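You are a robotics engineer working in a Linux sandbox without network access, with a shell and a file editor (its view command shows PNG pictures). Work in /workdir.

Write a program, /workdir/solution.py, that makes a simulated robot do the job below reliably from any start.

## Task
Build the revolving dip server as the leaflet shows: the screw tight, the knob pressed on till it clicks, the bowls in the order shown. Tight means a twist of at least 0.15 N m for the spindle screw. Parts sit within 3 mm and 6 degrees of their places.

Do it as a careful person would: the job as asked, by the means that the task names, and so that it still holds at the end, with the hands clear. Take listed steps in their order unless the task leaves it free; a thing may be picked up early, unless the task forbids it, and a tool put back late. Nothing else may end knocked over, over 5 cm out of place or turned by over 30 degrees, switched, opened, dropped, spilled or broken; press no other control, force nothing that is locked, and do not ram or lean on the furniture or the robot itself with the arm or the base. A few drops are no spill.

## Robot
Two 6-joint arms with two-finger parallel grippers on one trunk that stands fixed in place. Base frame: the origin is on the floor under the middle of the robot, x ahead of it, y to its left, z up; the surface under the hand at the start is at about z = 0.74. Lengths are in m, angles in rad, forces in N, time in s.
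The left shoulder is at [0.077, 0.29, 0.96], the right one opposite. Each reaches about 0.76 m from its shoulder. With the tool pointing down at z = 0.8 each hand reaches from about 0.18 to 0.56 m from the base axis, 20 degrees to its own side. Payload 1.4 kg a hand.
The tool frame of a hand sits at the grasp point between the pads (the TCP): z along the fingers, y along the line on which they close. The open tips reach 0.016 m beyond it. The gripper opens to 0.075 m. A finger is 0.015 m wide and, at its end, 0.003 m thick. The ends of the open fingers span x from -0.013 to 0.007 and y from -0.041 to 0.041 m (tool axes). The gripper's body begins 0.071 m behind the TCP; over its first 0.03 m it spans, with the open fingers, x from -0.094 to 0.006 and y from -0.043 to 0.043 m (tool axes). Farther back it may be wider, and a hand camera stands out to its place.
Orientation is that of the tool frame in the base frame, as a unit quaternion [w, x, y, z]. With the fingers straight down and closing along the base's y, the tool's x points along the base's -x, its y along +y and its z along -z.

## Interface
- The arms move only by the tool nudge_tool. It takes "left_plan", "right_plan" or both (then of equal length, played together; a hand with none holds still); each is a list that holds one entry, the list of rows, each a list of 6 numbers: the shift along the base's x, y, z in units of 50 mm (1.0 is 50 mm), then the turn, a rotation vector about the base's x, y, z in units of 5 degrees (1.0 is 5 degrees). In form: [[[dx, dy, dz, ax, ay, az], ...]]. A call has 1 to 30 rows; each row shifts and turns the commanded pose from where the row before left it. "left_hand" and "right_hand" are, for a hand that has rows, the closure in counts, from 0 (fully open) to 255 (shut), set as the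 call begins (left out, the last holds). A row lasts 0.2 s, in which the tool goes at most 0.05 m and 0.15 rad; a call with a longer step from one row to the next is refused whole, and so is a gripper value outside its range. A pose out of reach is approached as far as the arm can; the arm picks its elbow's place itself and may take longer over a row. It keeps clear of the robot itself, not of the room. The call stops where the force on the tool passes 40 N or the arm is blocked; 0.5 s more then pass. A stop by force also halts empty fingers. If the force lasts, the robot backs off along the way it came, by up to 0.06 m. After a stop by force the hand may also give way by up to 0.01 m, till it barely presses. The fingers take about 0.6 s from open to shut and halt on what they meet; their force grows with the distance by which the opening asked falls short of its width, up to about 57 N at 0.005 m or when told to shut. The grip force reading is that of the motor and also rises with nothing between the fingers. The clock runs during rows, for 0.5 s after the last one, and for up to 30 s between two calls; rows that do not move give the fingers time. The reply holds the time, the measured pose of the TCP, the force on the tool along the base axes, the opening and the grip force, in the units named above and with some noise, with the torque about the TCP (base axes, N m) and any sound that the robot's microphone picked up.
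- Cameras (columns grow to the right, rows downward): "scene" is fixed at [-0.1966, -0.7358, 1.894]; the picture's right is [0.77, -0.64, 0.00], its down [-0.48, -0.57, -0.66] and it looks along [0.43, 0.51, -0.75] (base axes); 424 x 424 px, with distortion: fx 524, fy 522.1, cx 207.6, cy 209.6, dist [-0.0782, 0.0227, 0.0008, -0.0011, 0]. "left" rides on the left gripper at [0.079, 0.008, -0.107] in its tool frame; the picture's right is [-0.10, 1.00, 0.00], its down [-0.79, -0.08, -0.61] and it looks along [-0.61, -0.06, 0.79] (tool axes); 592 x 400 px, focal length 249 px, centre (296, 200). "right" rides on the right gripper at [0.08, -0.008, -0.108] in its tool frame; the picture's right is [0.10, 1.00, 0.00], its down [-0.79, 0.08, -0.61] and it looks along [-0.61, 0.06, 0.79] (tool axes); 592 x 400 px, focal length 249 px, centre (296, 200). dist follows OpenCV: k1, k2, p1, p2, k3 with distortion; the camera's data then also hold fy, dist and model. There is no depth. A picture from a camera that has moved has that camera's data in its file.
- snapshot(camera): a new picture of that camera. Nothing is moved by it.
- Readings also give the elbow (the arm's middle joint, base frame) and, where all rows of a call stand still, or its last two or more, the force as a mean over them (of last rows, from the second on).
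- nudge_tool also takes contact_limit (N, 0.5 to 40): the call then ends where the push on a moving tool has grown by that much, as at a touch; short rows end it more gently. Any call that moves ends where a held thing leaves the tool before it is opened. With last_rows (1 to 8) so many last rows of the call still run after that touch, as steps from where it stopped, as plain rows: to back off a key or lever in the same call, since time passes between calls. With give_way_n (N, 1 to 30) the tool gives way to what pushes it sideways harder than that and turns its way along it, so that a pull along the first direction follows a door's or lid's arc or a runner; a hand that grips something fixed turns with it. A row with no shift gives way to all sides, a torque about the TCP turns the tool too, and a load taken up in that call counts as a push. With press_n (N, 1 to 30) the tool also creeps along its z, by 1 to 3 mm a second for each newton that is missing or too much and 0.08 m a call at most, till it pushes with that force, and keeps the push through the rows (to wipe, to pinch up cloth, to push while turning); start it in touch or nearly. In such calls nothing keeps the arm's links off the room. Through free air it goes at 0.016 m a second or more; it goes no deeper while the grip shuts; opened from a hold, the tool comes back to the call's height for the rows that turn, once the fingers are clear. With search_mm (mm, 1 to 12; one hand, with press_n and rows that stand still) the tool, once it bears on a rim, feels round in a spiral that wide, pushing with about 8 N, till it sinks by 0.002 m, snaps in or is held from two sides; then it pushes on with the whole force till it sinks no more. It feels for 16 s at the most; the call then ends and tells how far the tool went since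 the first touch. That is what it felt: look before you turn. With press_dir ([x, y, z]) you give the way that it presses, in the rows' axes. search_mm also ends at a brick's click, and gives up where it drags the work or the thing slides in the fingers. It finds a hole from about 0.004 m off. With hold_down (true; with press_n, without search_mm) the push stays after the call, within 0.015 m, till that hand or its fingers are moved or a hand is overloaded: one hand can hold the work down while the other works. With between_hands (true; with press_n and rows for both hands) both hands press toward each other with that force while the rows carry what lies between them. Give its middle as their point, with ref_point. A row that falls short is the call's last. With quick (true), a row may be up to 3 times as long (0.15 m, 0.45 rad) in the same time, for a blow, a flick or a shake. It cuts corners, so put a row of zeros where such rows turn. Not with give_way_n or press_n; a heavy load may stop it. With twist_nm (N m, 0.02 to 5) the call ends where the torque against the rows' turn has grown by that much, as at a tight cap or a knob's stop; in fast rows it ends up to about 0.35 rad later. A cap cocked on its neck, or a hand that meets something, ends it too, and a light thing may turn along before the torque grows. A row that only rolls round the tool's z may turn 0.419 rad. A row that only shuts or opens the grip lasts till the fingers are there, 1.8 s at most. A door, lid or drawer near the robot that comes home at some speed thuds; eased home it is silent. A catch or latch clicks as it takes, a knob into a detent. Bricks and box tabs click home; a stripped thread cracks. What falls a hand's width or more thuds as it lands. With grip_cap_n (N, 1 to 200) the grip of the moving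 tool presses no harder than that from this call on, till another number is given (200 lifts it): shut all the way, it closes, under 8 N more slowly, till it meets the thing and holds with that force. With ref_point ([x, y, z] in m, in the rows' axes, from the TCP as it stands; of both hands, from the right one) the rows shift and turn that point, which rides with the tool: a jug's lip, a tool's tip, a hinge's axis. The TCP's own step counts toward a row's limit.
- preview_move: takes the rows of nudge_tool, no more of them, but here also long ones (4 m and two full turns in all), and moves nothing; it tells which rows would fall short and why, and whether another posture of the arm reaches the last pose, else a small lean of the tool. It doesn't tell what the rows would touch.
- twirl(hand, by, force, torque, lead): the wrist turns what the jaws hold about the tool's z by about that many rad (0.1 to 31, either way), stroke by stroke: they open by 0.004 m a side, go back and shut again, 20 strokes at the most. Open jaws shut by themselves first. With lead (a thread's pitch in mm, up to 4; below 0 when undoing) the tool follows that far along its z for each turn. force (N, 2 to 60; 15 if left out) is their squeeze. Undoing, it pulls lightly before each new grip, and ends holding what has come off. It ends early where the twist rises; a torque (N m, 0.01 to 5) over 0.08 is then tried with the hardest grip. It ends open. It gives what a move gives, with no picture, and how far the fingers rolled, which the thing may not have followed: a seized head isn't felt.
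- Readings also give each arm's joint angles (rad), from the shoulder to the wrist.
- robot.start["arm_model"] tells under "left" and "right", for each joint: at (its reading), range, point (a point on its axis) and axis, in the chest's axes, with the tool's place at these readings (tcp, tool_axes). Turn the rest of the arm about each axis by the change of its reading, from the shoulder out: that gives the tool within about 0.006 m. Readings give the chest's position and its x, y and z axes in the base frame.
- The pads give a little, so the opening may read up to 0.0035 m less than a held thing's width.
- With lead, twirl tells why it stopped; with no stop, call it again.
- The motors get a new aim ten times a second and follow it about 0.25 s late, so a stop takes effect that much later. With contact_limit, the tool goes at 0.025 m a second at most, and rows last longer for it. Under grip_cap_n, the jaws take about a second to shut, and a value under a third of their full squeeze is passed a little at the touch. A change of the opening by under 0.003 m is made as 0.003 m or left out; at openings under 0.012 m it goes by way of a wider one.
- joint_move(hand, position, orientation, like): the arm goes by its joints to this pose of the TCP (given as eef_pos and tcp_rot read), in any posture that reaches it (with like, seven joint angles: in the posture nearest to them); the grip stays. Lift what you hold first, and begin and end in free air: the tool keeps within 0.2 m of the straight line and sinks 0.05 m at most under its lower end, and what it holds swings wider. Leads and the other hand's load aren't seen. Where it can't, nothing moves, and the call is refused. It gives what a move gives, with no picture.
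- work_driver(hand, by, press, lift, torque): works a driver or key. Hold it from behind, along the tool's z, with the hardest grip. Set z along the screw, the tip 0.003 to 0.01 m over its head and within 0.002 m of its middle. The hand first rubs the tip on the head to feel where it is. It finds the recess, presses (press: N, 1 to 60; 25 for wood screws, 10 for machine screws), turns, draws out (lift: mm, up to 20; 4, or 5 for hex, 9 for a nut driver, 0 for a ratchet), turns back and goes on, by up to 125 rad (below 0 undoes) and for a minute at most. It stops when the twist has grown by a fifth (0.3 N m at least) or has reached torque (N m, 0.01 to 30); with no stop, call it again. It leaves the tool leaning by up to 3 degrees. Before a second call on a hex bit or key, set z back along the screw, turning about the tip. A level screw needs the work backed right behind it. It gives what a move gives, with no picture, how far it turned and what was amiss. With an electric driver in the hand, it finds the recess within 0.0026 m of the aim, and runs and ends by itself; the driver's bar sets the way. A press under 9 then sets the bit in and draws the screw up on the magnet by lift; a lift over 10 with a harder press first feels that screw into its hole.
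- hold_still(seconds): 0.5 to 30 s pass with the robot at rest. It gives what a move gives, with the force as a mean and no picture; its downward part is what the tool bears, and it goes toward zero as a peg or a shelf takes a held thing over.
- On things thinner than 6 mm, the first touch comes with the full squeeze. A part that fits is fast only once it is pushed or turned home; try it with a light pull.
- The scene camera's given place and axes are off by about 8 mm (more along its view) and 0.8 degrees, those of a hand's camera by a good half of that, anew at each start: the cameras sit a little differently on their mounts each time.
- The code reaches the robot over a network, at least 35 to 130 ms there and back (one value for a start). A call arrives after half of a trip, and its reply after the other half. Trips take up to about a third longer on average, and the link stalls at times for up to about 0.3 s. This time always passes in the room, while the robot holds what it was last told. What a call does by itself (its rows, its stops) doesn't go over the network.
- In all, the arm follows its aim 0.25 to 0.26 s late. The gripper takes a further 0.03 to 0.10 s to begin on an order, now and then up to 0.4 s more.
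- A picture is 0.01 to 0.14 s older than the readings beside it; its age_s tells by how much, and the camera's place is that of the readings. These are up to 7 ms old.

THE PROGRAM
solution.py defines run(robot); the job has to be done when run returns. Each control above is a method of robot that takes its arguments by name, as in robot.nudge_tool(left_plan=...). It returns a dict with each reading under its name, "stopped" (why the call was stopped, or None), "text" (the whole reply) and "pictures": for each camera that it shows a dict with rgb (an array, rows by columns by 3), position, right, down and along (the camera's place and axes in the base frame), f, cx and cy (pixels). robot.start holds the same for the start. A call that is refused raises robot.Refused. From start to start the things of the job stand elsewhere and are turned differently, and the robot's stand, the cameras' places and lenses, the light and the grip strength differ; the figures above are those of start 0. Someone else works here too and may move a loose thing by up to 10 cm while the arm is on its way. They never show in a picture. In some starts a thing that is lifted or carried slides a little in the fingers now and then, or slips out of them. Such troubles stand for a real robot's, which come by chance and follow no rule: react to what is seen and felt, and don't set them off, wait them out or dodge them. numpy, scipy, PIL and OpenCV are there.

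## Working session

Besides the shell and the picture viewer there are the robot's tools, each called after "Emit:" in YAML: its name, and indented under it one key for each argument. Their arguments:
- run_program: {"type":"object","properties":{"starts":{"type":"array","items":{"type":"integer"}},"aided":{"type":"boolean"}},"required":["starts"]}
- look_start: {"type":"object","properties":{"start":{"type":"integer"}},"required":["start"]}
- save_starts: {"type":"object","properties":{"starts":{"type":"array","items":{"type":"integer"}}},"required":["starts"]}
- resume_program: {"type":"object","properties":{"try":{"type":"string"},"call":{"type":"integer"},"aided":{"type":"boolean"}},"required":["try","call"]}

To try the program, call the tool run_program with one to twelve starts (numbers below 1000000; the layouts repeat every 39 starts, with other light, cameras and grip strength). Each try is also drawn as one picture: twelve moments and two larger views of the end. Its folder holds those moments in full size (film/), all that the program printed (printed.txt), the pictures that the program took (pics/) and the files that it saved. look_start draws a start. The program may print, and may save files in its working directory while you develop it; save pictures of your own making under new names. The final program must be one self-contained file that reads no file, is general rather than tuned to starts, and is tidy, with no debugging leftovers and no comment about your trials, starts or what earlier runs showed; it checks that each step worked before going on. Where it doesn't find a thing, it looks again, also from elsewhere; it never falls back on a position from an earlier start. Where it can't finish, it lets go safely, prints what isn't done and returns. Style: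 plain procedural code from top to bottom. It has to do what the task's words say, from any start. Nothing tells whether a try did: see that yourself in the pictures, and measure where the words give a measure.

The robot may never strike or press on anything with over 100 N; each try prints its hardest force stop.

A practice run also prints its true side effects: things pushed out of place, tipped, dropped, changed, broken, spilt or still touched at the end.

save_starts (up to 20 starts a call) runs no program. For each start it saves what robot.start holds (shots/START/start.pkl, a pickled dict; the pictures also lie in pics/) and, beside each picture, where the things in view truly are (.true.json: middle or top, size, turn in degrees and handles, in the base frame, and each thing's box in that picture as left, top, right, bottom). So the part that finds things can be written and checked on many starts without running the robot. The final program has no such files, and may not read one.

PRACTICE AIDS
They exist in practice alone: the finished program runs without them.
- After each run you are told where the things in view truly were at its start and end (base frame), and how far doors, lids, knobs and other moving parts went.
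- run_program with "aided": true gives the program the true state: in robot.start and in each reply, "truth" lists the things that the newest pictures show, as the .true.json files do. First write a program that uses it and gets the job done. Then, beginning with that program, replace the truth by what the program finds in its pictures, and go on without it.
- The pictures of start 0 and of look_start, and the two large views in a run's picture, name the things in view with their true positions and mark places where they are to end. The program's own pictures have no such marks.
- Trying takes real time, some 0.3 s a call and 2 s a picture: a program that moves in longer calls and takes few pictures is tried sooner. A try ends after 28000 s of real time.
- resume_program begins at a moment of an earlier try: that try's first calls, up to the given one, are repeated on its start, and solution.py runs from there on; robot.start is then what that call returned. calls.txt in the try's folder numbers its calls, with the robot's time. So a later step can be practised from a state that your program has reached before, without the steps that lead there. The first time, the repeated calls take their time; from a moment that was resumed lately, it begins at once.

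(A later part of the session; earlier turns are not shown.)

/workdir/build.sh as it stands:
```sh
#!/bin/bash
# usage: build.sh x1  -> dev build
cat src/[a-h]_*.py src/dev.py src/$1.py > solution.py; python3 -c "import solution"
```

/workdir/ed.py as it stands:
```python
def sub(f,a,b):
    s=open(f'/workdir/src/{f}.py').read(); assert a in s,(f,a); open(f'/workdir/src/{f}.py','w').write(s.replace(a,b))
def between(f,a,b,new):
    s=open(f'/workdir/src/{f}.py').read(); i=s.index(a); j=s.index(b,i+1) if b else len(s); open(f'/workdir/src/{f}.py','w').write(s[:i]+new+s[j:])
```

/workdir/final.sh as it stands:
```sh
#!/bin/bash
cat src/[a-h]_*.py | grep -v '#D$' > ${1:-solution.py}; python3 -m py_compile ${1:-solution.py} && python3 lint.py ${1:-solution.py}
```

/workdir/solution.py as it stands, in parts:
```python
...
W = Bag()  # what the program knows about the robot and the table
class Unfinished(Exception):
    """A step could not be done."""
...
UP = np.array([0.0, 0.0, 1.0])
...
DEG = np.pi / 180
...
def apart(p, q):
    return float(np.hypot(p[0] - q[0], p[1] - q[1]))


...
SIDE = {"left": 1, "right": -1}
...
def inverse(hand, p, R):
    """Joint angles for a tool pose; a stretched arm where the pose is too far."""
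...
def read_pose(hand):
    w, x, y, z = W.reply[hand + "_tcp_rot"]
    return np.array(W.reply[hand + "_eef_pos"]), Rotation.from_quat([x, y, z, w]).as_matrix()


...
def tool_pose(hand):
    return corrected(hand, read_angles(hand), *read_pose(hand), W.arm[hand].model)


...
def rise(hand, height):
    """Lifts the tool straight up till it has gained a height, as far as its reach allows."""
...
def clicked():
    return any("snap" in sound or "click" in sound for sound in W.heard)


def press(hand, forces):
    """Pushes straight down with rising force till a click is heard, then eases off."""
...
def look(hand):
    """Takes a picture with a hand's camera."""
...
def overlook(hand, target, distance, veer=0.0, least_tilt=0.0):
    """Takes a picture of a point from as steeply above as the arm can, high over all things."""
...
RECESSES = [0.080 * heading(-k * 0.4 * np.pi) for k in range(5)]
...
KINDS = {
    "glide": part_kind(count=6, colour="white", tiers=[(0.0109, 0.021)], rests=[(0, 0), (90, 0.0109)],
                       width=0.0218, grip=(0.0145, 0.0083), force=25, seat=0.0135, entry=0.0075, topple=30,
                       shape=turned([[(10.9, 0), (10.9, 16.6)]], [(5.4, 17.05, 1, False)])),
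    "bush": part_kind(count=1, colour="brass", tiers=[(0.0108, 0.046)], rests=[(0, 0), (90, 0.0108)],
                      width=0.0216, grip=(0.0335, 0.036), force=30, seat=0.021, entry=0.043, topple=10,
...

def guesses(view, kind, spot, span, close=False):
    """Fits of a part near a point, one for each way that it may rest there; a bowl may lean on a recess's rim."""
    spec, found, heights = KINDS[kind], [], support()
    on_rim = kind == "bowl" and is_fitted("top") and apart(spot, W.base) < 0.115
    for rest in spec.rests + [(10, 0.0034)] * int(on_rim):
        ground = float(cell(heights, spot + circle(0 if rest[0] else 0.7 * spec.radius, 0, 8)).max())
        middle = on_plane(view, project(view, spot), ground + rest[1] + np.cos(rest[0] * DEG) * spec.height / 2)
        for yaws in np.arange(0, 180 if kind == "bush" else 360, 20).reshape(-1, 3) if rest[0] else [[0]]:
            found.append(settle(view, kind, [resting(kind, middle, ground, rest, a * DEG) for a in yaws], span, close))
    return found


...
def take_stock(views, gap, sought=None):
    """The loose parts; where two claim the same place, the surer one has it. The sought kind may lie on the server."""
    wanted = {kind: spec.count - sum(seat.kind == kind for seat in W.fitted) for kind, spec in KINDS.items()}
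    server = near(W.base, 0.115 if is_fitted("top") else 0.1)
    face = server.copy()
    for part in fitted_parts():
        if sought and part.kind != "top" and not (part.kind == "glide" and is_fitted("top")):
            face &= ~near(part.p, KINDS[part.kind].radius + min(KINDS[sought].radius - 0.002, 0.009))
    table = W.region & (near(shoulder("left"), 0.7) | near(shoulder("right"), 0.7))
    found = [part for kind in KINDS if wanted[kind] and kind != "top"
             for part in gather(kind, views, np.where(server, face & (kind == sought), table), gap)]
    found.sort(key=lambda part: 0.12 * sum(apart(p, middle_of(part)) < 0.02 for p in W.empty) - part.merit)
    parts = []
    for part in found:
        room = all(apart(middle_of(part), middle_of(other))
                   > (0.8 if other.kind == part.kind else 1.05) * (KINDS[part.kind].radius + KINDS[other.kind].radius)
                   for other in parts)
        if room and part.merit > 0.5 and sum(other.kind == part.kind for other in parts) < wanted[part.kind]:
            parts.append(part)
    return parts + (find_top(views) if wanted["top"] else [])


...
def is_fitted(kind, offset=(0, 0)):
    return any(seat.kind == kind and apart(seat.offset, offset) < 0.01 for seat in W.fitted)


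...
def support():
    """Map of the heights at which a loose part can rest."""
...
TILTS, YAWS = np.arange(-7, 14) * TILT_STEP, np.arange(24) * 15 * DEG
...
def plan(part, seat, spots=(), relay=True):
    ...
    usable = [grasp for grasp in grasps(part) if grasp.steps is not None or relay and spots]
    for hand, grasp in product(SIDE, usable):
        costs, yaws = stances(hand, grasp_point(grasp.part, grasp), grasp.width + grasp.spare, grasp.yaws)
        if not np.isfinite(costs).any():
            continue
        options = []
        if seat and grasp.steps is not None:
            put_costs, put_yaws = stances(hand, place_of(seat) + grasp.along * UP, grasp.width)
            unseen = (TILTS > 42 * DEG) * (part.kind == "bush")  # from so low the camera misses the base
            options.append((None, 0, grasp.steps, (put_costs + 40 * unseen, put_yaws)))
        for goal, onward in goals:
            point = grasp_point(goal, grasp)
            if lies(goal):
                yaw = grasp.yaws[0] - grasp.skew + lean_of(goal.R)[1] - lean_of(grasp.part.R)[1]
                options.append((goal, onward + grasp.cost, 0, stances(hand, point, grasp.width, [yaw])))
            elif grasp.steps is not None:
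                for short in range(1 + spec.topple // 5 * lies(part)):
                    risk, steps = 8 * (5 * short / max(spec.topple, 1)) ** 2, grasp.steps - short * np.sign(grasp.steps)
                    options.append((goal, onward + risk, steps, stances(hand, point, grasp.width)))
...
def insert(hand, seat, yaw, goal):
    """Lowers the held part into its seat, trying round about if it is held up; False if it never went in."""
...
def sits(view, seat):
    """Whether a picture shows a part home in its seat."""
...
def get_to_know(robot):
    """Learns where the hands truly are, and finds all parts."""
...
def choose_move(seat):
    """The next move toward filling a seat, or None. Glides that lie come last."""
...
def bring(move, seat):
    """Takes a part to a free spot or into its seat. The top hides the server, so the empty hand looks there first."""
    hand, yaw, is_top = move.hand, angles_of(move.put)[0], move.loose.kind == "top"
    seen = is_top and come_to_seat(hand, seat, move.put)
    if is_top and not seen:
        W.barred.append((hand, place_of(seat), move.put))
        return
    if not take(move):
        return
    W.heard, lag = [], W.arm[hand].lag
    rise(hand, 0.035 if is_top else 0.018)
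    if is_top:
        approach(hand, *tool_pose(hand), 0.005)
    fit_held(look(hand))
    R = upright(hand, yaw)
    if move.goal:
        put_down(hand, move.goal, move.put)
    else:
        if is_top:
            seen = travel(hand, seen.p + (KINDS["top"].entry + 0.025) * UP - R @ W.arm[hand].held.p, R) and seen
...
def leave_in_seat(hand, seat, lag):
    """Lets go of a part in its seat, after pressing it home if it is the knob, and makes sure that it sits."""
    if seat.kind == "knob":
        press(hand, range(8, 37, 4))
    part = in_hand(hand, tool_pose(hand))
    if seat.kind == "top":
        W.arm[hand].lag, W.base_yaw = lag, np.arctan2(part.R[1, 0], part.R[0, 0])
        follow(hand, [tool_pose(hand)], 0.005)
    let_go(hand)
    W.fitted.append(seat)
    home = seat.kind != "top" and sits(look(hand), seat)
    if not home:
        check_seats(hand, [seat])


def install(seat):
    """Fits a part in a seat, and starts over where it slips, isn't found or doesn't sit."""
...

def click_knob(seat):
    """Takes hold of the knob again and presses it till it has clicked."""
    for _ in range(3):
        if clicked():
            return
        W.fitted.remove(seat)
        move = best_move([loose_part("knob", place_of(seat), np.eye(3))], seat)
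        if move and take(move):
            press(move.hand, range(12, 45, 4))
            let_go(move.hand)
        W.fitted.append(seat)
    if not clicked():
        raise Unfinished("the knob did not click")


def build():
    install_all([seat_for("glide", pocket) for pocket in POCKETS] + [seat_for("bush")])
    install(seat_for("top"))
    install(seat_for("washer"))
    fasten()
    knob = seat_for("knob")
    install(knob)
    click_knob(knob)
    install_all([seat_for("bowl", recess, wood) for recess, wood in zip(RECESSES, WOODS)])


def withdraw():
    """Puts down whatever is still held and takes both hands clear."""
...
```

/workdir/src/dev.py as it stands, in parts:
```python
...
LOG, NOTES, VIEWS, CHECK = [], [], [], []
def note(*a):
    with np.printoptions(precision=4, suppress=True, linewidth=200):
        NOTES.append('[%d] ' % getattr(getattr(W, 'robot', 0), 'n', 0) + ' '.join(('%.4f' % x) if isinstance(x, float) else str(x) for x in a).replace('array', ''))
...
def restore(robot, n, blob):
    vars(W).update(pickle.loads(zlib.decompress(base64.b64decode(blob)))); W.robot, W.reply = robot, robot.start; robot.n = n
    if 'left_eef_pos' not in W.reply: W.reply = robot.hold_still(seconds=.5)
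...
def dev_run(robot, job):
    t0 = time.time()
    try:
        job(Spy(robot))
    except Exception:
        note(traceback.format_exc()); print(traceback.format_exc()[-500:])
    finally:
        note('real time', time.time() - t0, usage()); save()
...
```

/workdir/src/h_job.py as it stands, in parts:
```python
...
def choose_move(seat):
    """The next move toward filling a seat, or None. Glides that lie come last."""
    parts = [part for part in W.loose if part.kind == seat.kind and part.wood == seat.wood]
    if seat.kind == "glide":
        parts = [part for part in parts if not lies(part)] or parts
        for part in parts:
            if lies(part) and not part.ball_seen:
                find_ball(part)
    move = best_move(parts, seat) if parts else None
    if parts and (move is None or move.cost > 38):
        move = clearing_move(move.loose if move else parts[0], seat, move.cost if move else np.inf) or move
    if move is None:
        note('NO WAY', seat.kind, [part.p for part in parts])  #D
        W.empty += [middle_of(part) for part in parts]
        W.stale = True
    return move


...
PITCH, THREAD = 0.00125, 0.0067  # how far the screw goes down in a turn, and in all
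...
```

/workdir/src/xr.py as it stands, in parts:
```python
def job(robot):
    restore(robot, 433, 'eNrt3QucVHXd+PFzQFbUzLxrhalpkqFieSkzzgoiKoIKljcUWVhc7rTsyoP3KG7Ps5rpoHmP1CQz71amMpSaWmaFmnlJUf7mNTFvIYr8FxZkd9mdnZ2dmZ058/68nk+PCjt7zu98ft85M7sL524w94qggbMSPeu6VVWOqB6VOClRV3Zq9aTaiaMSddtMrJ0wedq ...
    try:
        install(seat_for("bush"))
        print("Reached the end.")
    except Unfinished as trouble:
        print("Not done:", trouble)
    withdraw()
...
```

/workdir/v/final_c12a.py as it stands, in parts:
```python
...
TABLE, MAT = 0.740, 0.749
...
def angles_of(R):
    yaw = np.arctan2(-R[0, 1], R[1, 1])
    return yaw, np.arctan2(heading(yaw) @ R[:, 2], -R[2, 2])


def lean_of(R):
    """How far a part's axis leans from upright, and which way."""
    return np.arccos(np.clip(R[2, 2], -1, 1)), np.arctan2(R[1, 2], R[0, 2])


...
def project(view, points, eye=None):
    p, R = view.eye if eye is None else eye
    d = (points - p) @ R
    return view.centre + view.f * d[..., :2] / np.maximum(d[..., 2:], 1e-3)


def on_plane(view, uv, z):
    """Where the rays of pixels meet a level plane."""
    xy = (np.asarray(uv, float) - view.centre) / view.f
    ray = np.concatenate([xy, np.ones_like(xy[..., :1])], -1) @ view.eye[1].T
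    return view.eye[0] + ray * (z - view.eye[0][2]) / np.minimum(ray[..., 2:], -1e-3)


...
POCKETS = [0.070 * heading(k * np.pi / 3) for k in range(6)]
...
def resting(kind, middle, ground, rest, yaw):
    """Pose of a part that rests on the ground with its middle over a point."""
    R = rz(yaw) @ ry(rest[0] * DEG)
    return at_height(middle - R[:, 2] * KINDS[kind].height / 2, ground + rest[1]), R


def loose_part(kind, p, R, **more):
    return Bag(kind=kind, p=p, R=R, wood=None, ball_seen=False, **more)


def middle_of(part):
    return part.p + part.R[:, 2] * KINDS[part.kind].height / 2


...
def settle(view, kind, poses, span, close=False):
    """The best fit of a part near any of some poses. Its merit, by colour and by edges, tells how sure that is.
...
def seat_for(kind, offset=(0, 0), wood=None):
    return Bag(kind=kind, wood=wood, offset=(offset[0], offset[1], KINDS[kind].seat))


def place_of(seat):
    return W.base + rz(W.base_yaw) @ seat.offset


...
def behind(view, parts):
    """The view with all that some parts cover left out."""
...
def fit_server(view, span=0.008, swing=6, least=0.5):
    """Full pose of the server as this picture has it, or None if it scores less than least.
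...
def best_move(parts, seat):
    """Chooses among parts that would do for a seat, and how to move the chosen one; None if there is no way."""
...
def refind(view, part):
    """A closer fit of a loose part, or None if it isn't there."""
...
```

```bash
cd /workdir; python3 - <<'E'
from ed import *
# a knob that stands, perhaps cocked, on the hub can be found there
between('e_find','def guesses(','        ground = float(', '''def guesses(view, kind, spot, span, close=False):
    """Fits of a part near a point, one for each way that it may rest there.

    A bowl may lean on a recess's rim, and the knob may stand on the hub, straight or cocked.
    """
    spec, found, heights = KINDS[kind], [], support()
    on_rim = kind == "bowl" and is_fitted("top") and apart(spot, W.base) < 0.115
    on_hub = kind == "knob" and is_fitted("top") and apart(spot, W.base) < 0.025
    for rest in [(0, 0.008), (9, 0.011)] if on_hub else spec.rests + [(10, 0.0034)] * int(on_rim):
''')
sub('e_find','''        if sought and part.kind != "top" and not (part.kind == "glide" and is_fitted("top")):''',
 '''        if sought not in (None, "knob") and part.kind != "top" and not (part.kind == "glide" and is_fitted("top")):''')
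E
./build.sh xf
cat > replay.py <<'E'
# rebuilds the calibration of an unlogged run from its saved pictures
import sys,glob,json,pickle,numpy as np
from PIL import Image
import solution as S
from solution import *
run,start=sys.argv[1],sys.argv[2]
st=pickle.load(open(f'shots/{start}/start.pkl','rb'))
W.reply=st
MOUNTS={}
for h in SIDE:
    p,R=read_pose(h); pic=st['pictures'][h]
    MOUNTS[h]=R.T@(np.array(pic['position'])-p), R.T@np.array([pic['right'],pic['down'],pic['along']]).T
files=sorted([f for f in glob.glob(f'runs/{run}/pics/*.png') if not f.split('/')[-1].startswith('000')],key=lambda f:int(f.split('/')[-1].split('_')[0]))
def load(f,width=0.075):
    h=f[:-4].split('_')[-1]; j=json.load(open(f[:-4]+'.json'))
    A=np.array([j['right'],j['down'],j['along']]).T
    R=Rotation.from_matrix(A@MOUNTS[h][1].T).as_matrix(); p=np.array(j['position'])-R@MOUNTS[h][0]
    q=inverse(h,p,R); s=SIDE[h]; x,y,z,w=Rotation.from_matrix(R).as_quat()
    W.reply={**W.reply,h+'_eef_pos':list(p),h+'_tcp_rot':[w,x,y,z],h+'_grip_width':width,h+'_joint angles':[-s*q[0],q[1],0,q[2],q[3],s*q[4]+np.pi/2,s*q[5]]}
    return h,{**j,'position':np.array(j['position']),'rgb':np.array(Image.open(f).convert('RGB'))}
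class Fake:
    start=st; n=0; truth=None; width=0.075
    def joint_move(s,**k): return st
    def snapshot(s,camera):
        f=files.pop(0); h,pic=load(f,s.width); assert h==camera,(f,camera); s.last=f
        return {'pictures':{h:pic}}
S.send=lambda *a,**k:True
S.travel=lambda *a,**k:True
S.park=lambda *a,**k:True
S.checkpoint=lambda *a:None
robot=Fake()
if __name__=='__main__':
    get_to_know(robot)
    print(robot.last, W.base, [(p.kind,p.wood,p.p.round(3)) for p in W.loose])
    T={k:v for k,v in vars(W).items() if k not in ('robot','reply','sightings','landmarks','costs','obstacles')}
    T['loose']=[Bag(**{k:v for k,v in vars(p).items() if k not in ('seen','view')}) for p in W.loose]
    pickle.dump(T,open(f'/tmp/state_{start}.pkl','wb'))
    print('\n'.join(NOTES[-12:]))
E
time python3 replay.py 046_start2051 2051
```

```text
runs/046_start2051/pics/124_left.png [0.56613166 0.04674865 0.74      ] [('screw', None, array([ 0.493, -0.247,  0.752])), ('glide', None, array([0.47 , 0.477, 0.749])), ('glide', None, array([0.414, 0.484, 0.749])), ('glide', None, array([0.455, 0.391, 0.749])), ('bowl', 'cherry', array([ 0.528, -0.148,  0.748])), ('glide', None, array([0.545, 0.219, 0.749])), ('bowl', 'purpleheart', array([ 0.646, -0.157,  0.748])), ('bowl', 'padauk', array([ 0.699, -0.243,  0.749])), ('glide', None, array([0.467, 0.323, 0.749])), ('washer', None, array([ 0.448, -0.209,  0.755])), ('glide', None, array([0.444, 0.276, 0.749])), ('bush', None, array([ 0.448, -0.137,  0.749])), ('bowl', 'oak', array([ 0.443, -0.347,  0.749])), ('knob', None, array([ 0.701, -0.352,  0.749])), ('bowl', 'walnut', array([ 0.613, -0.241,  0.749])), ('top', None, array([0.609, 0.361, 0.748]))]
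[0]   spare screw 0.28 [0.528 0.247 0.749] False
[0]   spare screw 0.28 [0.357 0.214 0.74 ] False
[0]   spare washer 0.27 [0.353 0.017 0.74 ] False
[0]   spare screw 0.26 [ 0.526 -0.099  0.749] False
[0]   spare screw 0.25 [ 0.497 -0.103  0.749] False
[0]   spare screw 0.23 [ 0.63  -0.108  0.749] False
[0] wood cherry [ 0.1034  0.3032 -0.5514] [ 0.5277 -0.1485  0.7485]
[0] wood purpleheart [ 0.2686  0.1077 -1.2937] [ 0.6457 -0.1571  0.7482]
[0] wood padauk [ 0.2589  0.379  -1.4034] [ 0.6994 -0.2426  0.7485]
[0] wood oak [ 0.0106  0.2616 -0.2531] [ 0.443  -0.3468  0.7489]
[0] wood walnut [ 0.1019  0.2032 -0.9329] [ 0.6132 -0.2408  0.7488]
[0] stock [('screw', ([ 0.493, -0.247,  0.752]), 'lies'), ('glide', ([0.47 , 0.477, 0.749]), ''), ('glide', ([0.414, 0.484, 0.749]), ''), ('glide', ([0.455, 0.391, 0.749]), ''), ('bowl', ([ 0.528, -0.148,  0.748]), ''), ('glide', ([0.545, 0.219, 0.749]), ''), ('bowl', ([ 0.646, -0.157,  0.748]), ''), ('bowl', ([ 0.699, -0.243,  0.749]), ''), ('glide', ([0.467, 0.323, 0.749]), ''), ('washer', ([ 0.448, -0.209,  0.755]), ''), ('glide', ([0.444, 0.276, 0.749]), ''), ('bush', ([ 0.448, -0.137,  0.749]), ''), ('bowl', ([ 0.443, -0.347,  0.749]), ''), ('knob', ([ 0.701, -0.352,  0.749]), ''), ('bowl', ([ 0.613, -0.241,  0.749]), ''), ('top', ([0.609, 0.361, 0.748]), '')]
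real	1m3.171s
user	1m6.218s
sys	0m0.379s
```

```bash
cd /workdir; cat > t_knob.py <<'E'
import sys; sys.argv=['x','046_start2051','2051']
import replay as RP
from replay import *
vars(W).update(pickle.load(open('/tmp/state_2051.pkl','rb'))); W.robot=robot
W.base=np.array([0.472,0.051,TABLE])
W.fitted=[seat_for('glide',p) for p in POCKETS]+[seat_for(k) for k in ('bush','top','washer','screw')]
W.fitted[-1].offset=(0,0,KINDS['screw'].seat-THREAD)
W.loose=[p for p in W.loose if p.kind=='bowl']
for p in W.loose:
    if p.wood=='oak': p.p=np.array([0.519,-0.451,TABLE])
def view_of(name,width=0.0616):
    RP.files[:]=[f'runs/046_start2051/pics/{name}.png']; robot.width=width
    return S._look(name.split('_')[1])
part=loose_part('knob',place_of(seat_for('knob')),np.eye(3))
for name in ('847_right','854_left','859_left','864_left'):
    v=view_of(name)
    s=fit_server(behind(v,[part]),0.02,36); print(name,'server',s and (round(s.score,2),s.p.round(4),round(W.base_yaw,3)))
    part.p=place_of(seat_for('knob'))
    old=settle(v,'knob',[resting('knob',on_plane(v,project(v,middle_of(part)),0.787+0.02125),0.787,(0,0),0)],0.012,True)
    print('  old merit %.2f n %d'%(old.merit,old.count),((old.p-part.p)*1e3).round(1))
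    for g in guesses(v,'knob',middle_of(part),0.012,True):
        print('  new merit %.2f score %.2f n %d'%(g.merit,g.score,g.count),((middle_of(g)-s.p-[0,0,0.054+0.02125])*1e3).round(1),np.degrees(lean_of(g.R)).round())
    f=refind(v,part); print('  ->',f and (middle_of(f).round(4),np.degrees(lean_of(f.R)).round()))
m=best_move([part],seat_for('knob')); print(m.hand,m.cost,np.degrees(angles_of(m.take)),m.goal)
T={k:v for k,v in vars(W).items() if k not in ('robot','reply','sightings','landmarks','costs','obstacles')}
pickle.dump(T,open('/tmp/state_2051b.pkl','wb'))
E
time python3 t_knob.py
```

```text
847_right server (0.86, array([0.465 , 0.0559, 0.7406]), np.float64(0.09))
  old merit 0.50 n 60 [ 2.2  2.4 -1.9]
  new merit 0.58 score 0.68 n 66 [2.5 2.6 4.3] [ 0. 14.]
  new merit 0.59 score 0.69 n 67 [1.7 1.6 4.8] [ 8. 24.]
  new merit 0.64 score 0.74 n 72 [1.7 1.8 4.8] [ 9. 44.]
  new merit 0.40 score 0.44 n 44 [-1.3 -0.1  4.7] [   9. -174.]
  new merit 0.56 score 0.65 n 64 [-0.5 -0.1  4.4] [   9. -137.]
  new merit 0.49 score 0.57 n 56 [ 0.1 -0.1  4.4] [   9. -122.]
  new merit 0.44 score 0.51 n 49 [2.1 1.3 4.7] [ 8. -5.]
  -> (array([0.4667, 0.0577, 0.8207]), array([ 9., 44.]))
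854_left server (0.84, array([0.4655, 0.0565, 0.7396]), np.float64(0.093))
  old merit 0.26 n 27 [10.  -2.  -3.4]
  new merit 0.43 score 0.50 n 53 [1.  2.6 5.5] [ 1. 50.]
  new merit 0.65 score 0.78 n 82 [2.2 2.5 5. ] [ 9. 36.]
  new merit 0.65 score 0.77 n 81 [2.  2.6 5. ] [ 9. 48.]
  new merit 0.51 score 0.60 n 62 [0.3 3.1 5.8] [  9. 104.]
  new merit 0.34 score 0.39 n 41 [0.2 3.8 5.8] [  9. 174.]
  new merit 0.37 score 0.43 n 45 [2.  2.9 4.7] [  9. -74.]
  new merit 0.60 score 0.71 n 75 [2.4 2.2 5.1] [ 9. 11.]
  -> (array([0.4677, 0.059 , 0.8199]), array([ 9., 36.]))
859_left server (0.91, array([0.4655, 0.0564, 0.7395]), np.float64(0.093))
  old merit 0.38 n 40 [ 6.6 -4.8 -2.9]
  new merit 0.45 score 0.51 n 54 [2.  2.3 4.8] [ 1. 20.]
  new merit 0.67 score 0.78 n 83 [2.5 2.3 4.9] [ 9. 20.]
  new merit 0.66 score 0.76 n 80 [2.1 2.8 5.1] [ 9. 46.]
  new merit 0.50 score 0.58 n 61 [0.5 4.6 6.8] [ 9. 91.]
  new merit 0.38 score 0.42 n 44 [2.4 3.3 4.6] [  9. 179.]
  new merit 0.30 score 0.33 n 35 [1.6 3.1 6.3] [  9. -53.]
  new merit 0.65 score 0.75 n 80 [2.7 1.8 4.8] [ 9. -4.]
  -> (array([0.468 , 0.0586, 0.8197]), array([ 9., 20.]))
864_left server (0.87, array([0.4655, 0.0567, 0.7395]), np.float64(0.093))
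  old merit 0.31 n 39 [2.9 1.6 2. ]
  new merit 0.46 score 0.57 n 59 [1.6 1.8 4.5] [ 1. 80.]
  new merit 0.69 score 0.86 n 89 [2.1 2.4 4.9] [ 9. 42.]
  new merit 0.71 score 0.88 n 92 [2.  2.4 4.8] [ 9. 52.]
  new merit 0.54 score 0.67 n 69 [-0.   2.5  5.4] [  9. 129.]
  new merit 0.49 score 0.61 n 63 [-0.8  1.9  5.9] [  9. 162.]
  new merit 0.30 score 0.37 n 39 [0.6 2.4 5.5] [  8. -76.]
  new merit 0.58 score 0.72 n 75 [2.2 2.1 5. ] [ 9. 18.]
  -> (array([0.4675, 0.0592, 0.8196]), array([ 9., 52.]))
left 1.1253778985614347 [-30.  15.] None
real	0m7.012s
user	0m6.510s
sys	0m1.134s
```

```bash
cd /workdir; python3 - <<'E'
from ed import *
sub('f_plan','''            unseen = (TILTS > 42 * DEG) * (part.kind == "bush")  # from so low the camera misses the base
            options.append((None, 0, grasp.steps, (put_costs + 40 * unseen, put_yaws)))
''','''            # tilted further, the camera misses the base behind the bush, and the wrist is too soft to press the knob
            too_flat = TILTS > {"bush": 42, "knob": 32}.get(part.kind, 90) * DEG
            options.append((None, 0, grasp.steps, (put_costs + 40 * too_flat, put_yaws)))
''')
sub('h_job','''    W.heard, lag = [], W.arm[hand].lag
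    rise(hand, 0.035 if is_top else 0.018)
''','''    lag = W.arm[hand].lag
    if move.loose.kind == "knob" and apart(move.loose.p, W.base) < 0.008 and not move.goal:  # it only needs pressing
        leave_in_seat(hand, seat, lag)
        return
    W.heard = []
    rise(hand, 0.035 if is_top else 0.018)
''')
sub('h_job','''    if seat.kind == "knob":
        press(hand, range(8, 37, 4))
''','''    if seat.kind == "knob":
        W.barred.append((hand, place_of(seat), tool_pose(hand)[1]))
        press(hand, range(8, 37, 4))
''')
sub('h_job','''    W.fitted.append(seat)
    home = seat.kind != "top" and sits(look(hand), seat)
''','''    W.fitted.append(seat)
    if seat.kind == "knob" and not clicked():
        return
    home = seat.kind != "top" and sits(look(hand), seat)
''')
between('h_job','def click_knob(','def build(','''def click_knob():
    """Fits the knob. As long as it has not clicked, it counts as loose, and is pressed again from another side."""
    if is_fitted('bowl', RECESSES[0]): return  #D
    seat = seat_for("knob")
    for _ in range(6):
        install(seat)
        if clicked():
            return
        seat = [s for s in W.fitted if s.kind == 'knob'][0]  #D
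        W.fitted.remove(seat)
        W.loose.append(loose_part("knob", place_of(seat), np.eye(3)))
    raise Unfinished("the knob did not click")


''')
sub('h_job','''    knob = seat_for("knob")
    install(knob)
    click_knob(knob)
''','''    click_knob()
''')
E
python3 - <<'E'
import pickle,zlib,base64,sys
sys.path.insert(0,'/workdir')
import solution
blob=base64.b64encode(zlib.compress(open('/tmp/state_2051b.pkl','rb').read(),9)).decode()
open('/workdir/src/xr.py','w').write('''def job(robot):
    restore(robot, 791, %r)
    for hand in SIDE:
        W.arm[hand].command = read_pose(hand)
        W.arm[hand].parked = hand == "left"
    try:
        W.heard = []
        W.fitted.append(seat_for("knob"))
        click_knob()
        print("clicked", W.heard)
        v = overlook("left", W.base + 0.03 * UP, 0.24)
        print(sits(v, seat_for("knob")))
    except Unfinished as trouble:
        print("Not done:", trouble)
    withdraw()
    print("\\n".join(NOTES))
def run(robot): dev_run(robot, job)
'''%blob)
print(len(blob))
E
./build.sh xf; cat > t_plan.py <<'E'
import pickle
from solution import *
W.robot=Bag(n=0)
vars(W).update(pickle.load(open('/tmp/state_2051b.pkl','rb')))
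for p in ([0.701,-0.352,0.749],[0.631,-0.126,0.749],[0.51,-0.055,0.749]):
    keep=W.loose
    part=loose_part('knob',np.array(p),np.eye(3)); W.loose=[b for b in W.loose if apart(b.p,p)>0.07]+[part]
    m=choose_move(seat_for('knob')); print(p,m.loose.kind,m.hand,round(m.cost,1),np.degrees([*angles_of(m.take),*angles_of(m.put)]).round(),m.goal and m.goal.p.round(3))
    W.loose=keep
E
time python3 t_plan.py; ./build.sh xr
```

```text
13704
[0.701, -0.352, 0.749] knob right 24.3 [ 15.  45. -30.  45.] [ 0.423 -0.46   0.74 ]
[0.631, -0.126, 0.749] knob right 9.1 [15. 30. 45. 30.] None
Traceback (most recent call last):
  File "/workdir/t_plan.py", line 8, in <module>
    m=choose_move(seat_for('knob')); print(p,m.loose.kind,m.hand,round(m.cost,1),np.degrees([*angles_of(m.take),*angles_of(m.put)]).round(),m.goal and m.goal.p.round(3))
                                             ^^^^^^^
AttributeError: 'NoneType' object has no attribute 'loose'

real	0m3.516s
user	0m3.644s
sys	0m0.052s
```

Emit:
resume_program:
  try: "046_start2051"
  call: 791
  aided: true

```text
start 2051: the program ran to its end; ended at 1263 s after 24 calls; force stops 0; side effects: none; picture: runs/048_start2051/film.png
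truly, at the start (base frame, m): server base middle [0.573, 0.042, 0.772], turned -98.0 degrees; ball glide middle [0.478, 0.473, 0.759], turned -86.0 degrees; ball glide middle [0.553, 0.215, 0.759], turned 12.0 degrees; ball glide middle [0.475, 0.319, 0.759], turned 84.0 degrees; ball glide middle [0.452, 0.272, 0.759], turned 174.0 degrees; ball glide middle [0.423, 0.48, 0.759], turned -79.0 degrees; ball glide middle [0.463, 0.388, 0.759], turned 115.0 degrees; spindle bush middle [0.455, -0.14, 0.772], turned -90.0 degrees; server top middle [0.618, 0.355, 0.765], turned -90.0 degrees; stepped washer middle [0.455, -0.21, 0.759], turned -90.0 degrees; walnut dip bowl middle [0.62, -0.245, 0.764], turned -90.0 degrees; cherry dip bowl middle [0.535, -0.152, 0.764], turned -63.0 degrees; purpleheart dip bowl middle [0.653, -0.159, 0.764], turned 22.0 degrees; oak dip bowl middle [0.449, -0.351, 0.764], turned -131.0 degrees; padauk dip bowl middle [0.705, -0.245, 0.764], turned -90.0 degrees; spindle screw middle [0.492, -0.261, 0.754], turned 113.0 degrees
truly, at the end (base frame, m): server base middle [0.471, 0.05, 0.772], turned -81.0 degrees; server top middle [0.471, 0.051, 0.791], turned -120.0 degrees; walnut dip bowl middle [0.62, -0.245, 0.764], turned -90.0 degrees; cherry dip bowl middle [0.535, -0.152, 0.764], turned -63.0 degrees; purpleheart dip bowl middle [0.653, -0.159, 0.764], turned 22.0 degrees; oak dip bowl middle [0.519, -0.451, 0.755], turned -131.0 degrees; padauk dip bowl middle [0.705, -0.245, 0.764], turned -90.0 degrees; dome knob middle [0.471, 0.051, 0.815], turned -54.0 degrees; blue tee hex key middle [0.532, -0.29, 0.797], turned -90.0 degrees; first server parts board middle [0.58, 0.35, 0.744], turned -90.0 degrees; second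 server parts board middle [0.58, -0.24, 0.764], turned -90.0 degrees
clicked ['heard: snap']
True
[791] ===== 0 knob t=1224 mem 98 cpu 1
[791] move knob left 1.1 [0.466 0.057 0.794] [-30.  15. -30.  15.   0.] None
[795]    approach [0.7 0.1 1.2]
[797]    refind 0.70 88 [2.1 2.5 4.6] [ 9. 34.]
[797]    refind knob unseen
[798]    approach [-0.8  0.5 -1.2]
[802]    shut left [465.3  59.6 832.3] F [-1.4, 0.0, 0.4] w 0.0470 gf 52.6000
[802]    grasp [-0.1  1.3 -1. ]
[803]    press 8 left [464.8  59.9 829.4] F [1.1, -0.9, 8.6] w 0.0470 gf 53.0000
[804]    press 12 left [464.3  60.1 828.5] F [1.2, -0.9, 12.4] w 0.0470 gf 52.7000
[805] ! None ['heard: snap']
[805]    press 16 left [462.5  59.8 823.9] F [0.0, -1.9, 16.2] w 0.0466 gf 49.9000
[811]    server 0.87 226 [-0.6 -0.4  0.7] [-0.002 -0.     0.012]
[811]    sits 0.83 83 0.27 [-0.   0.1  0.1] [0.003 0.003 0.006]
[811]    released knob unseen
[814]    server 0.86 230 [-1.2 -1.3 -0. ] [-0.001  0.003 -0.005]
[814]    sits 0.85 74 0.36 [-0.1  0.  -0. ] [ 0.007  0.008 -0.   ]
```

```bash
cd /workdir; cat runs/048_start2051/printed.txt | tail -5; ls runs | tail -4
```

```text
[811]    server 0.87 226 [-0.6 -0.4  0.7] [-0.002 -0.     0.012]
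[811]    sits 0.83 83 0.27 [-0.   0.1  0.1] [0.003 0.003 0.006]
[811]    released knob unseen
[814]    server 0.86 230 [-1.2 -1.3 -0. ] [-0.001  0.003 -0.005]
[814]    sits 0.85 74 0.36 [-0.1  0.  -0. ] [ 0.007  0.008 -0.   ]
046_start2049
046_start2050
046_start2051
048_start2051
```

View /workdir/runs/048_start2051/film.png

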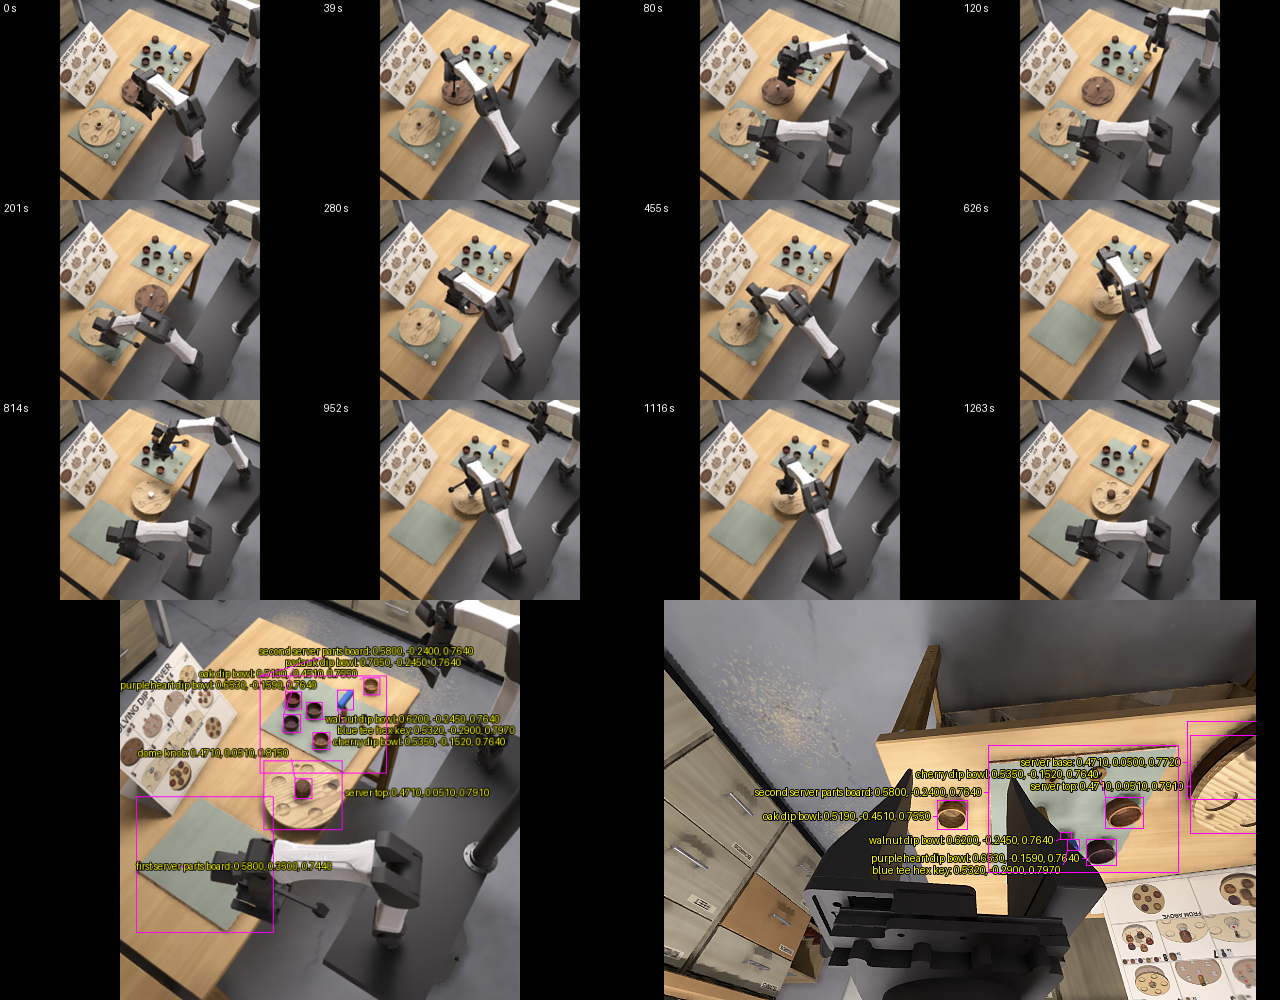

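```bash
cd /workdir; python3 - <<'E'
s=open('src/xr.py').read()
s=s.replace('''        W.fitted.append(seat_for("knob"))
''','''        W.stale = True
''').replace('''print("\\n".join(NOTES))''','''print("\\n".join(n for n in NOTES if 'spare' not in n))''')
open('src/xr.py','w').write(s)
E
./build.sh xr; tail -c 600 src/xr.py
```

```text
9aZSPvnb8+yiGLswgiV1BRpqRqKqxlgNrcKNhRklulTGyyR7uuhXd49VoMhJmmHRnZPi1TSwZCVo4I6vHDhxJqbs0c+nh/x+wnUpn')
    for hand in SIDE:
        W.arm[hand].command = read_pose(hand)
        W.arm[hand].parked = hand == "left"
    try:
        W.heard = []
        W.stale = True
        click_knob()
        print("clicked", W.heard)
        v = overlook("left", W.base + 0.03 * UP, 0.24)
        print(sits(v, seat_for("knob")))
    except Unfinished as trouble:
        print("Not done:", trouble)
    withdraw()
    print("\n".join(n for n in NOTES if 'spare' not in n))
def run(robot): dev_run(robot, job)
```

Emit:
resume_program:
  try: "046_start2051"
  call: 791
  aided: true

```text
start 2051: the program ran to its end; ended at 1413 s after 140 calls; force stops 0; side effects: none; picture: runs/049_start2051/film.png
truly, at the start (base frame, m): server base middle [0.573, 0.042, 0.772], turned -98.0 degrees; ball glide middle [0.478, 0.473, 0.759], turned -86.0 degrees; ball glide middle [0.553, 0.215, 0.759], turned 12.0 degrees; ball glide middle [0.475, 0.319, 0.759], turned 84.0 degrees; ball glide middle [0.452, 0.272, 0.759], turned 174.0 degrees; ball glide middle [0.423, 0.48, 0.759], turned -79.0 degrees; ball glide middle [0.463, 0.388, 0.759], turned 115.0 degrees; spindle bush middle [0.455, -0.14, 0.772], turned -90.0 degrees; server top middle [0.618, 0.355, 0.765], turned -90.0 degrees; stepped washer middle [0.455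, -0.21, 0.759], turned -90.0 degrees; walnut dip bowl middle [0.62, -0.245, 0.764], turned -90.0 degrees; cherry dip bowl middle [0.535, -0.152, 0.764], turned -63.0 degrees; purpleheart dip bowl middle [0.653, -0.159, 0.764], turned 22.0 degrees; oak dip bowl middle [0.449, -0.351, 0.764], turned -131.0 degrees; padauk dip bowl middle [0.705, -0.245, 0.764], turned -90.0 degrees; spindle screw middle [0.492, -0.261, 0.754], turned 113.0 degrees
truly, at the end (base frame, m): server base middle [0.471, 0.05, 0.772], turned -81.0 degrees; server top middle [0.472, 0.051, 0.791], turned -120.0 degrees; walnut dip bowl middle [0.62, -0.245, 0.764], turned -90.0 degrees; cherry dip bowl middle [0.535, -0.152, 0.764], turned -63.0 degrees; purpleheart dip bowl middle [0.653, -0.159, 0.764], turned 22.0 degrees; oak dip bowl middle [0.519, -0.451, 0.755], turned -131.0 degrees; padauk dip bowl middle [0.705, -0.245, 0.764], turned -90.0 degrees; dome knob middle [0.472, 0.051, 0.815], turned -53.0 degrees; blue tee hex key middle [0.532, -0.29, 0.797], turned -90.0 degrees; first server parts board middle [0.58, 0.35, 0.744], turned -90.0 degrees; second server parts board middle [0.58, -0.24, 0.764], turned -90.0 degrees
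d ['heard: snap']
True
[791] ===== 0 knob t=1224 mem 98 cpu 0
[791] SEARCH knob
[794]    server 0.88 353 [-1.4 -1.  -0.9] [-0.001  0.    -0.   ]
[849] wood purpleheart [ 0.2568  0.1004 -1.1679] [ 0.6461 -0.1579  0.7481]
[849] wood padauk [ 0.2596  0.3911 -1.4217] [ 0.7    -0.242   0.7482]
[849] wood cherry [ 0.1005  0.3152 -0.5782] [ 0.5279 -0.1489  0.7483]
[849] wood oak [-0.0078  0.3049 -0.4763] [ 0.5136 -0.4469  0.74  ]
[849] wood walnut [ 0.1007  0.2031 -0.8972] [ 0.6138 -0.2424  0.7492]
[849] stock [('bowl', ([ 0.646, -0.158,  0.748]), ''), ('bowl', ([ 0.7  , -0.242,  0.748]), ''), ('bowl', ([ 0.528, -0.149,  0.748]), ''), ('bowl', ([ 0.514, -0.447,  0.74 ]), ''), ('bowl', ([ 0.614, -0.242,  0.749]), '')]
[849] ===== 1 listed t=1296 mem 219 cpu 5
[849] NO WAY knob []
[849] SEARCH knob
[852]    server 0.80 293 [ 0.6 -0.9  0.7] [-0.    -0.    -0.004]
[907] wood cherry [ 0.1044  0.3023 -0.5462] [ 0.5276 -0.146   0.7489]
[907] wood purpleheart [ 0.2563  0.101  -1.0929] [ 0.6458 -0.1542  0.7489]
[907] wood padauk [ 0.2548  0.3727 -1.2736] [ 0.6985 -0.2398  0.7487]
[907] wood walnut [ 0.0982  0.2175 -0.9029] [ 0.6142 -0.2428  0.7483]
[907] wood oak [ 0.0064  0.2781 -0.4125] [ 0.5122 -0.4496  0.7402]
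[907] stock [('bowl', ([ 0.528, -0.146,  0.749]), ''), ('bowl', ([ 0.646, -0.154,  0.749]), ''), ('bowl', ([ 0.698, -0.24 ,  0.749]), ''), ('bowl', ([ 0.614, -0.243,  0.748]), ''), ('bowl', ([ 0.512, -0.45 ,  0.74 ]), ''), ('knob', ([0.464, 0.057, 0.799]), '')]
[907] ===== 2 listed t=1373 mem 219 cpu 9
[907] move knob left 1.1 [0.464 0.057 0.799] [-30.  15. -30.  15.   0.] None
[911]    approach [ 0.8 -0.7 -0. ]
[913]    refind 0.68 83 [ 0.4  1.3 -0.5] [ 9. 34.]
[913]    refind knob err [-6.4  6.2  0.7] tilt 9 9 z [0.794, 0.845]
[914]    approach [-0.3  1.1 -0.1]
[918]    shut left [465.2  60.1 833.1] F [-1.0, 0.1, 1.5] w 0.0472 gf 53.1000
[918]    grasp [-0.1  1.  -0.1]
[919]    press 8 left [464.7  60.6 831. ] F [0.4, -1.1, 9.7] w 0.0472 gf 53.0000
[920]    press 12 left [464.6  60.9 830.1] F [0.3, -2.0, 11.9] w 0.0470 gf 52.2000
[921] ! None ['heard: snap']
[921]    press 16 left [462.3  60.1 824.4] F [-0.2, -2.8, 14.0] w 0.0466 gf 48.9000
[927]    server 0.89 240 [0.4 1.9 0.8] [-0.002 -0.001  0.019]
[927]    sits 0.79 79 0.36 [-0.   0.1  0. ] [0.006 0.008 0.006]
[927]    released knob err [-6.7  6.8 -0.4] tilt 0 4 z [0.793, 0.836]
[930]    server 0.89 242 [-1.2 -1.7  0.1] [ 0.     0.001 -0.005]
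[930]    sits 0.79 69 0.37 [ 0.1  0.  -0.1] [0.006 0.003 0.003]
```

```bash
cd /workdir; ./final.sh; cp solution.py v/final_c13a.py; rm -rf src_bak_c13a; cp -r src src_bak_c13a; diff v/final_c12a.py solution.py; grep -c "note(\|#D\|truth\|open(" solution.py
```

```text
unused top []
attrs never read []
2057 lines; over 130: [] over 120: 0
992c992,995
<     """Fits of a part near a point, one for each way that it may rest there; a bowl may lean on a recess's rim."""
---
>     """Fits of a part near a point, one for each way that it may rest there.
> 
>     A bowl may lean on a recess's rim, and the knob may stand on the hub, straight or cocked.
>     """
995c998,999
<     for rest in spec.rests + [(10, 0.0034)] * int(on_rim):
---
>     on_hub = kind == "knob" and is_fitted("top") and apart(spot, W.base) < 0.025
>     for rest in [(0, 0.008), (9, 0.011)] if on_hub else spec.rests + [(10, 0.0034)] * int(on_rim):
1069c1073
<         if sought and part.kind != "top" and not (part.kind == "glide" and is_fitted("top")):
---
>         if sought not in (None, "knob") and part.kind != "top" and not (part.kind == "glide" and is_fitted("top")):
1370,1371c1374,1376
<             unseen = (TILTS > 42 * DEG) * (part.kind == "bush")  # from so low the camera misses the base
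<             options.append((None, 0, grasp.steps, (put_costs + 40 * unseen, put_yaws)))
---
>             # tilted further, the camera misses the base behind the bush, and the wrist is too soft to press the knob
>             too_flat = TILTS > {"bush": 42, "knob": 32}.get(part.kind, 90) * DEG
>             options.append((None, 0, grasp.steps, (put_costs + 40 * too_flat, put_yaws)))
1865c1870,1874
<     W.heard, lag = [], W.arm[hand].lag
---
>     lag = W.arm[hand].lag
>     if move.loose.kind == "knob" and apart(move.loose.p, W.base) < 0.008 and not move.goal:  # it only needs pressing
>         leave_in_seat(hand, seat, lag)
>         return
>     W.heard = []
1889a1899
>         W.barred.append((hand, place_of(seat), tool_pose(hand)[1]))
1896a1907,1908
>     if seat.kind == "knob" and not clicked():
>         return
2001,2003c2013,2017
< def click_knob(seat):
<     """Takes hold of the knob again and presses it till it has clicked."""
<     for _ in range(3):
---
> def click_knob():
>     """Fits the knob. As long as it has not clicked, it counts as loose, and is pressed again from another side."""
>     seat = seat_for("knob")
>     for _ in range(6):
>         install(seat)
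2007,2013c2021,2022
<         move = best_move([loose_part("knob", place_of(seat), np.eye(3))], seat)
<         if move and take(move):
<             press(move.hand, range(12, 45, 4))
<             let_go(move.hand)
<         W.fitted.append(seat)
<     if not clicked():
<         raise Unfinished("the knob did not click")
---
>         W.loose.append(loose_part("knob", place_of(seat), np.eye(3)))
>     raise Unfinished("the knob did not click")
2021,2023c2030
<     knob = seat_for("knob")
<     install(knob)
<     click_knob(knob)
---
>     click_knob()
0
```

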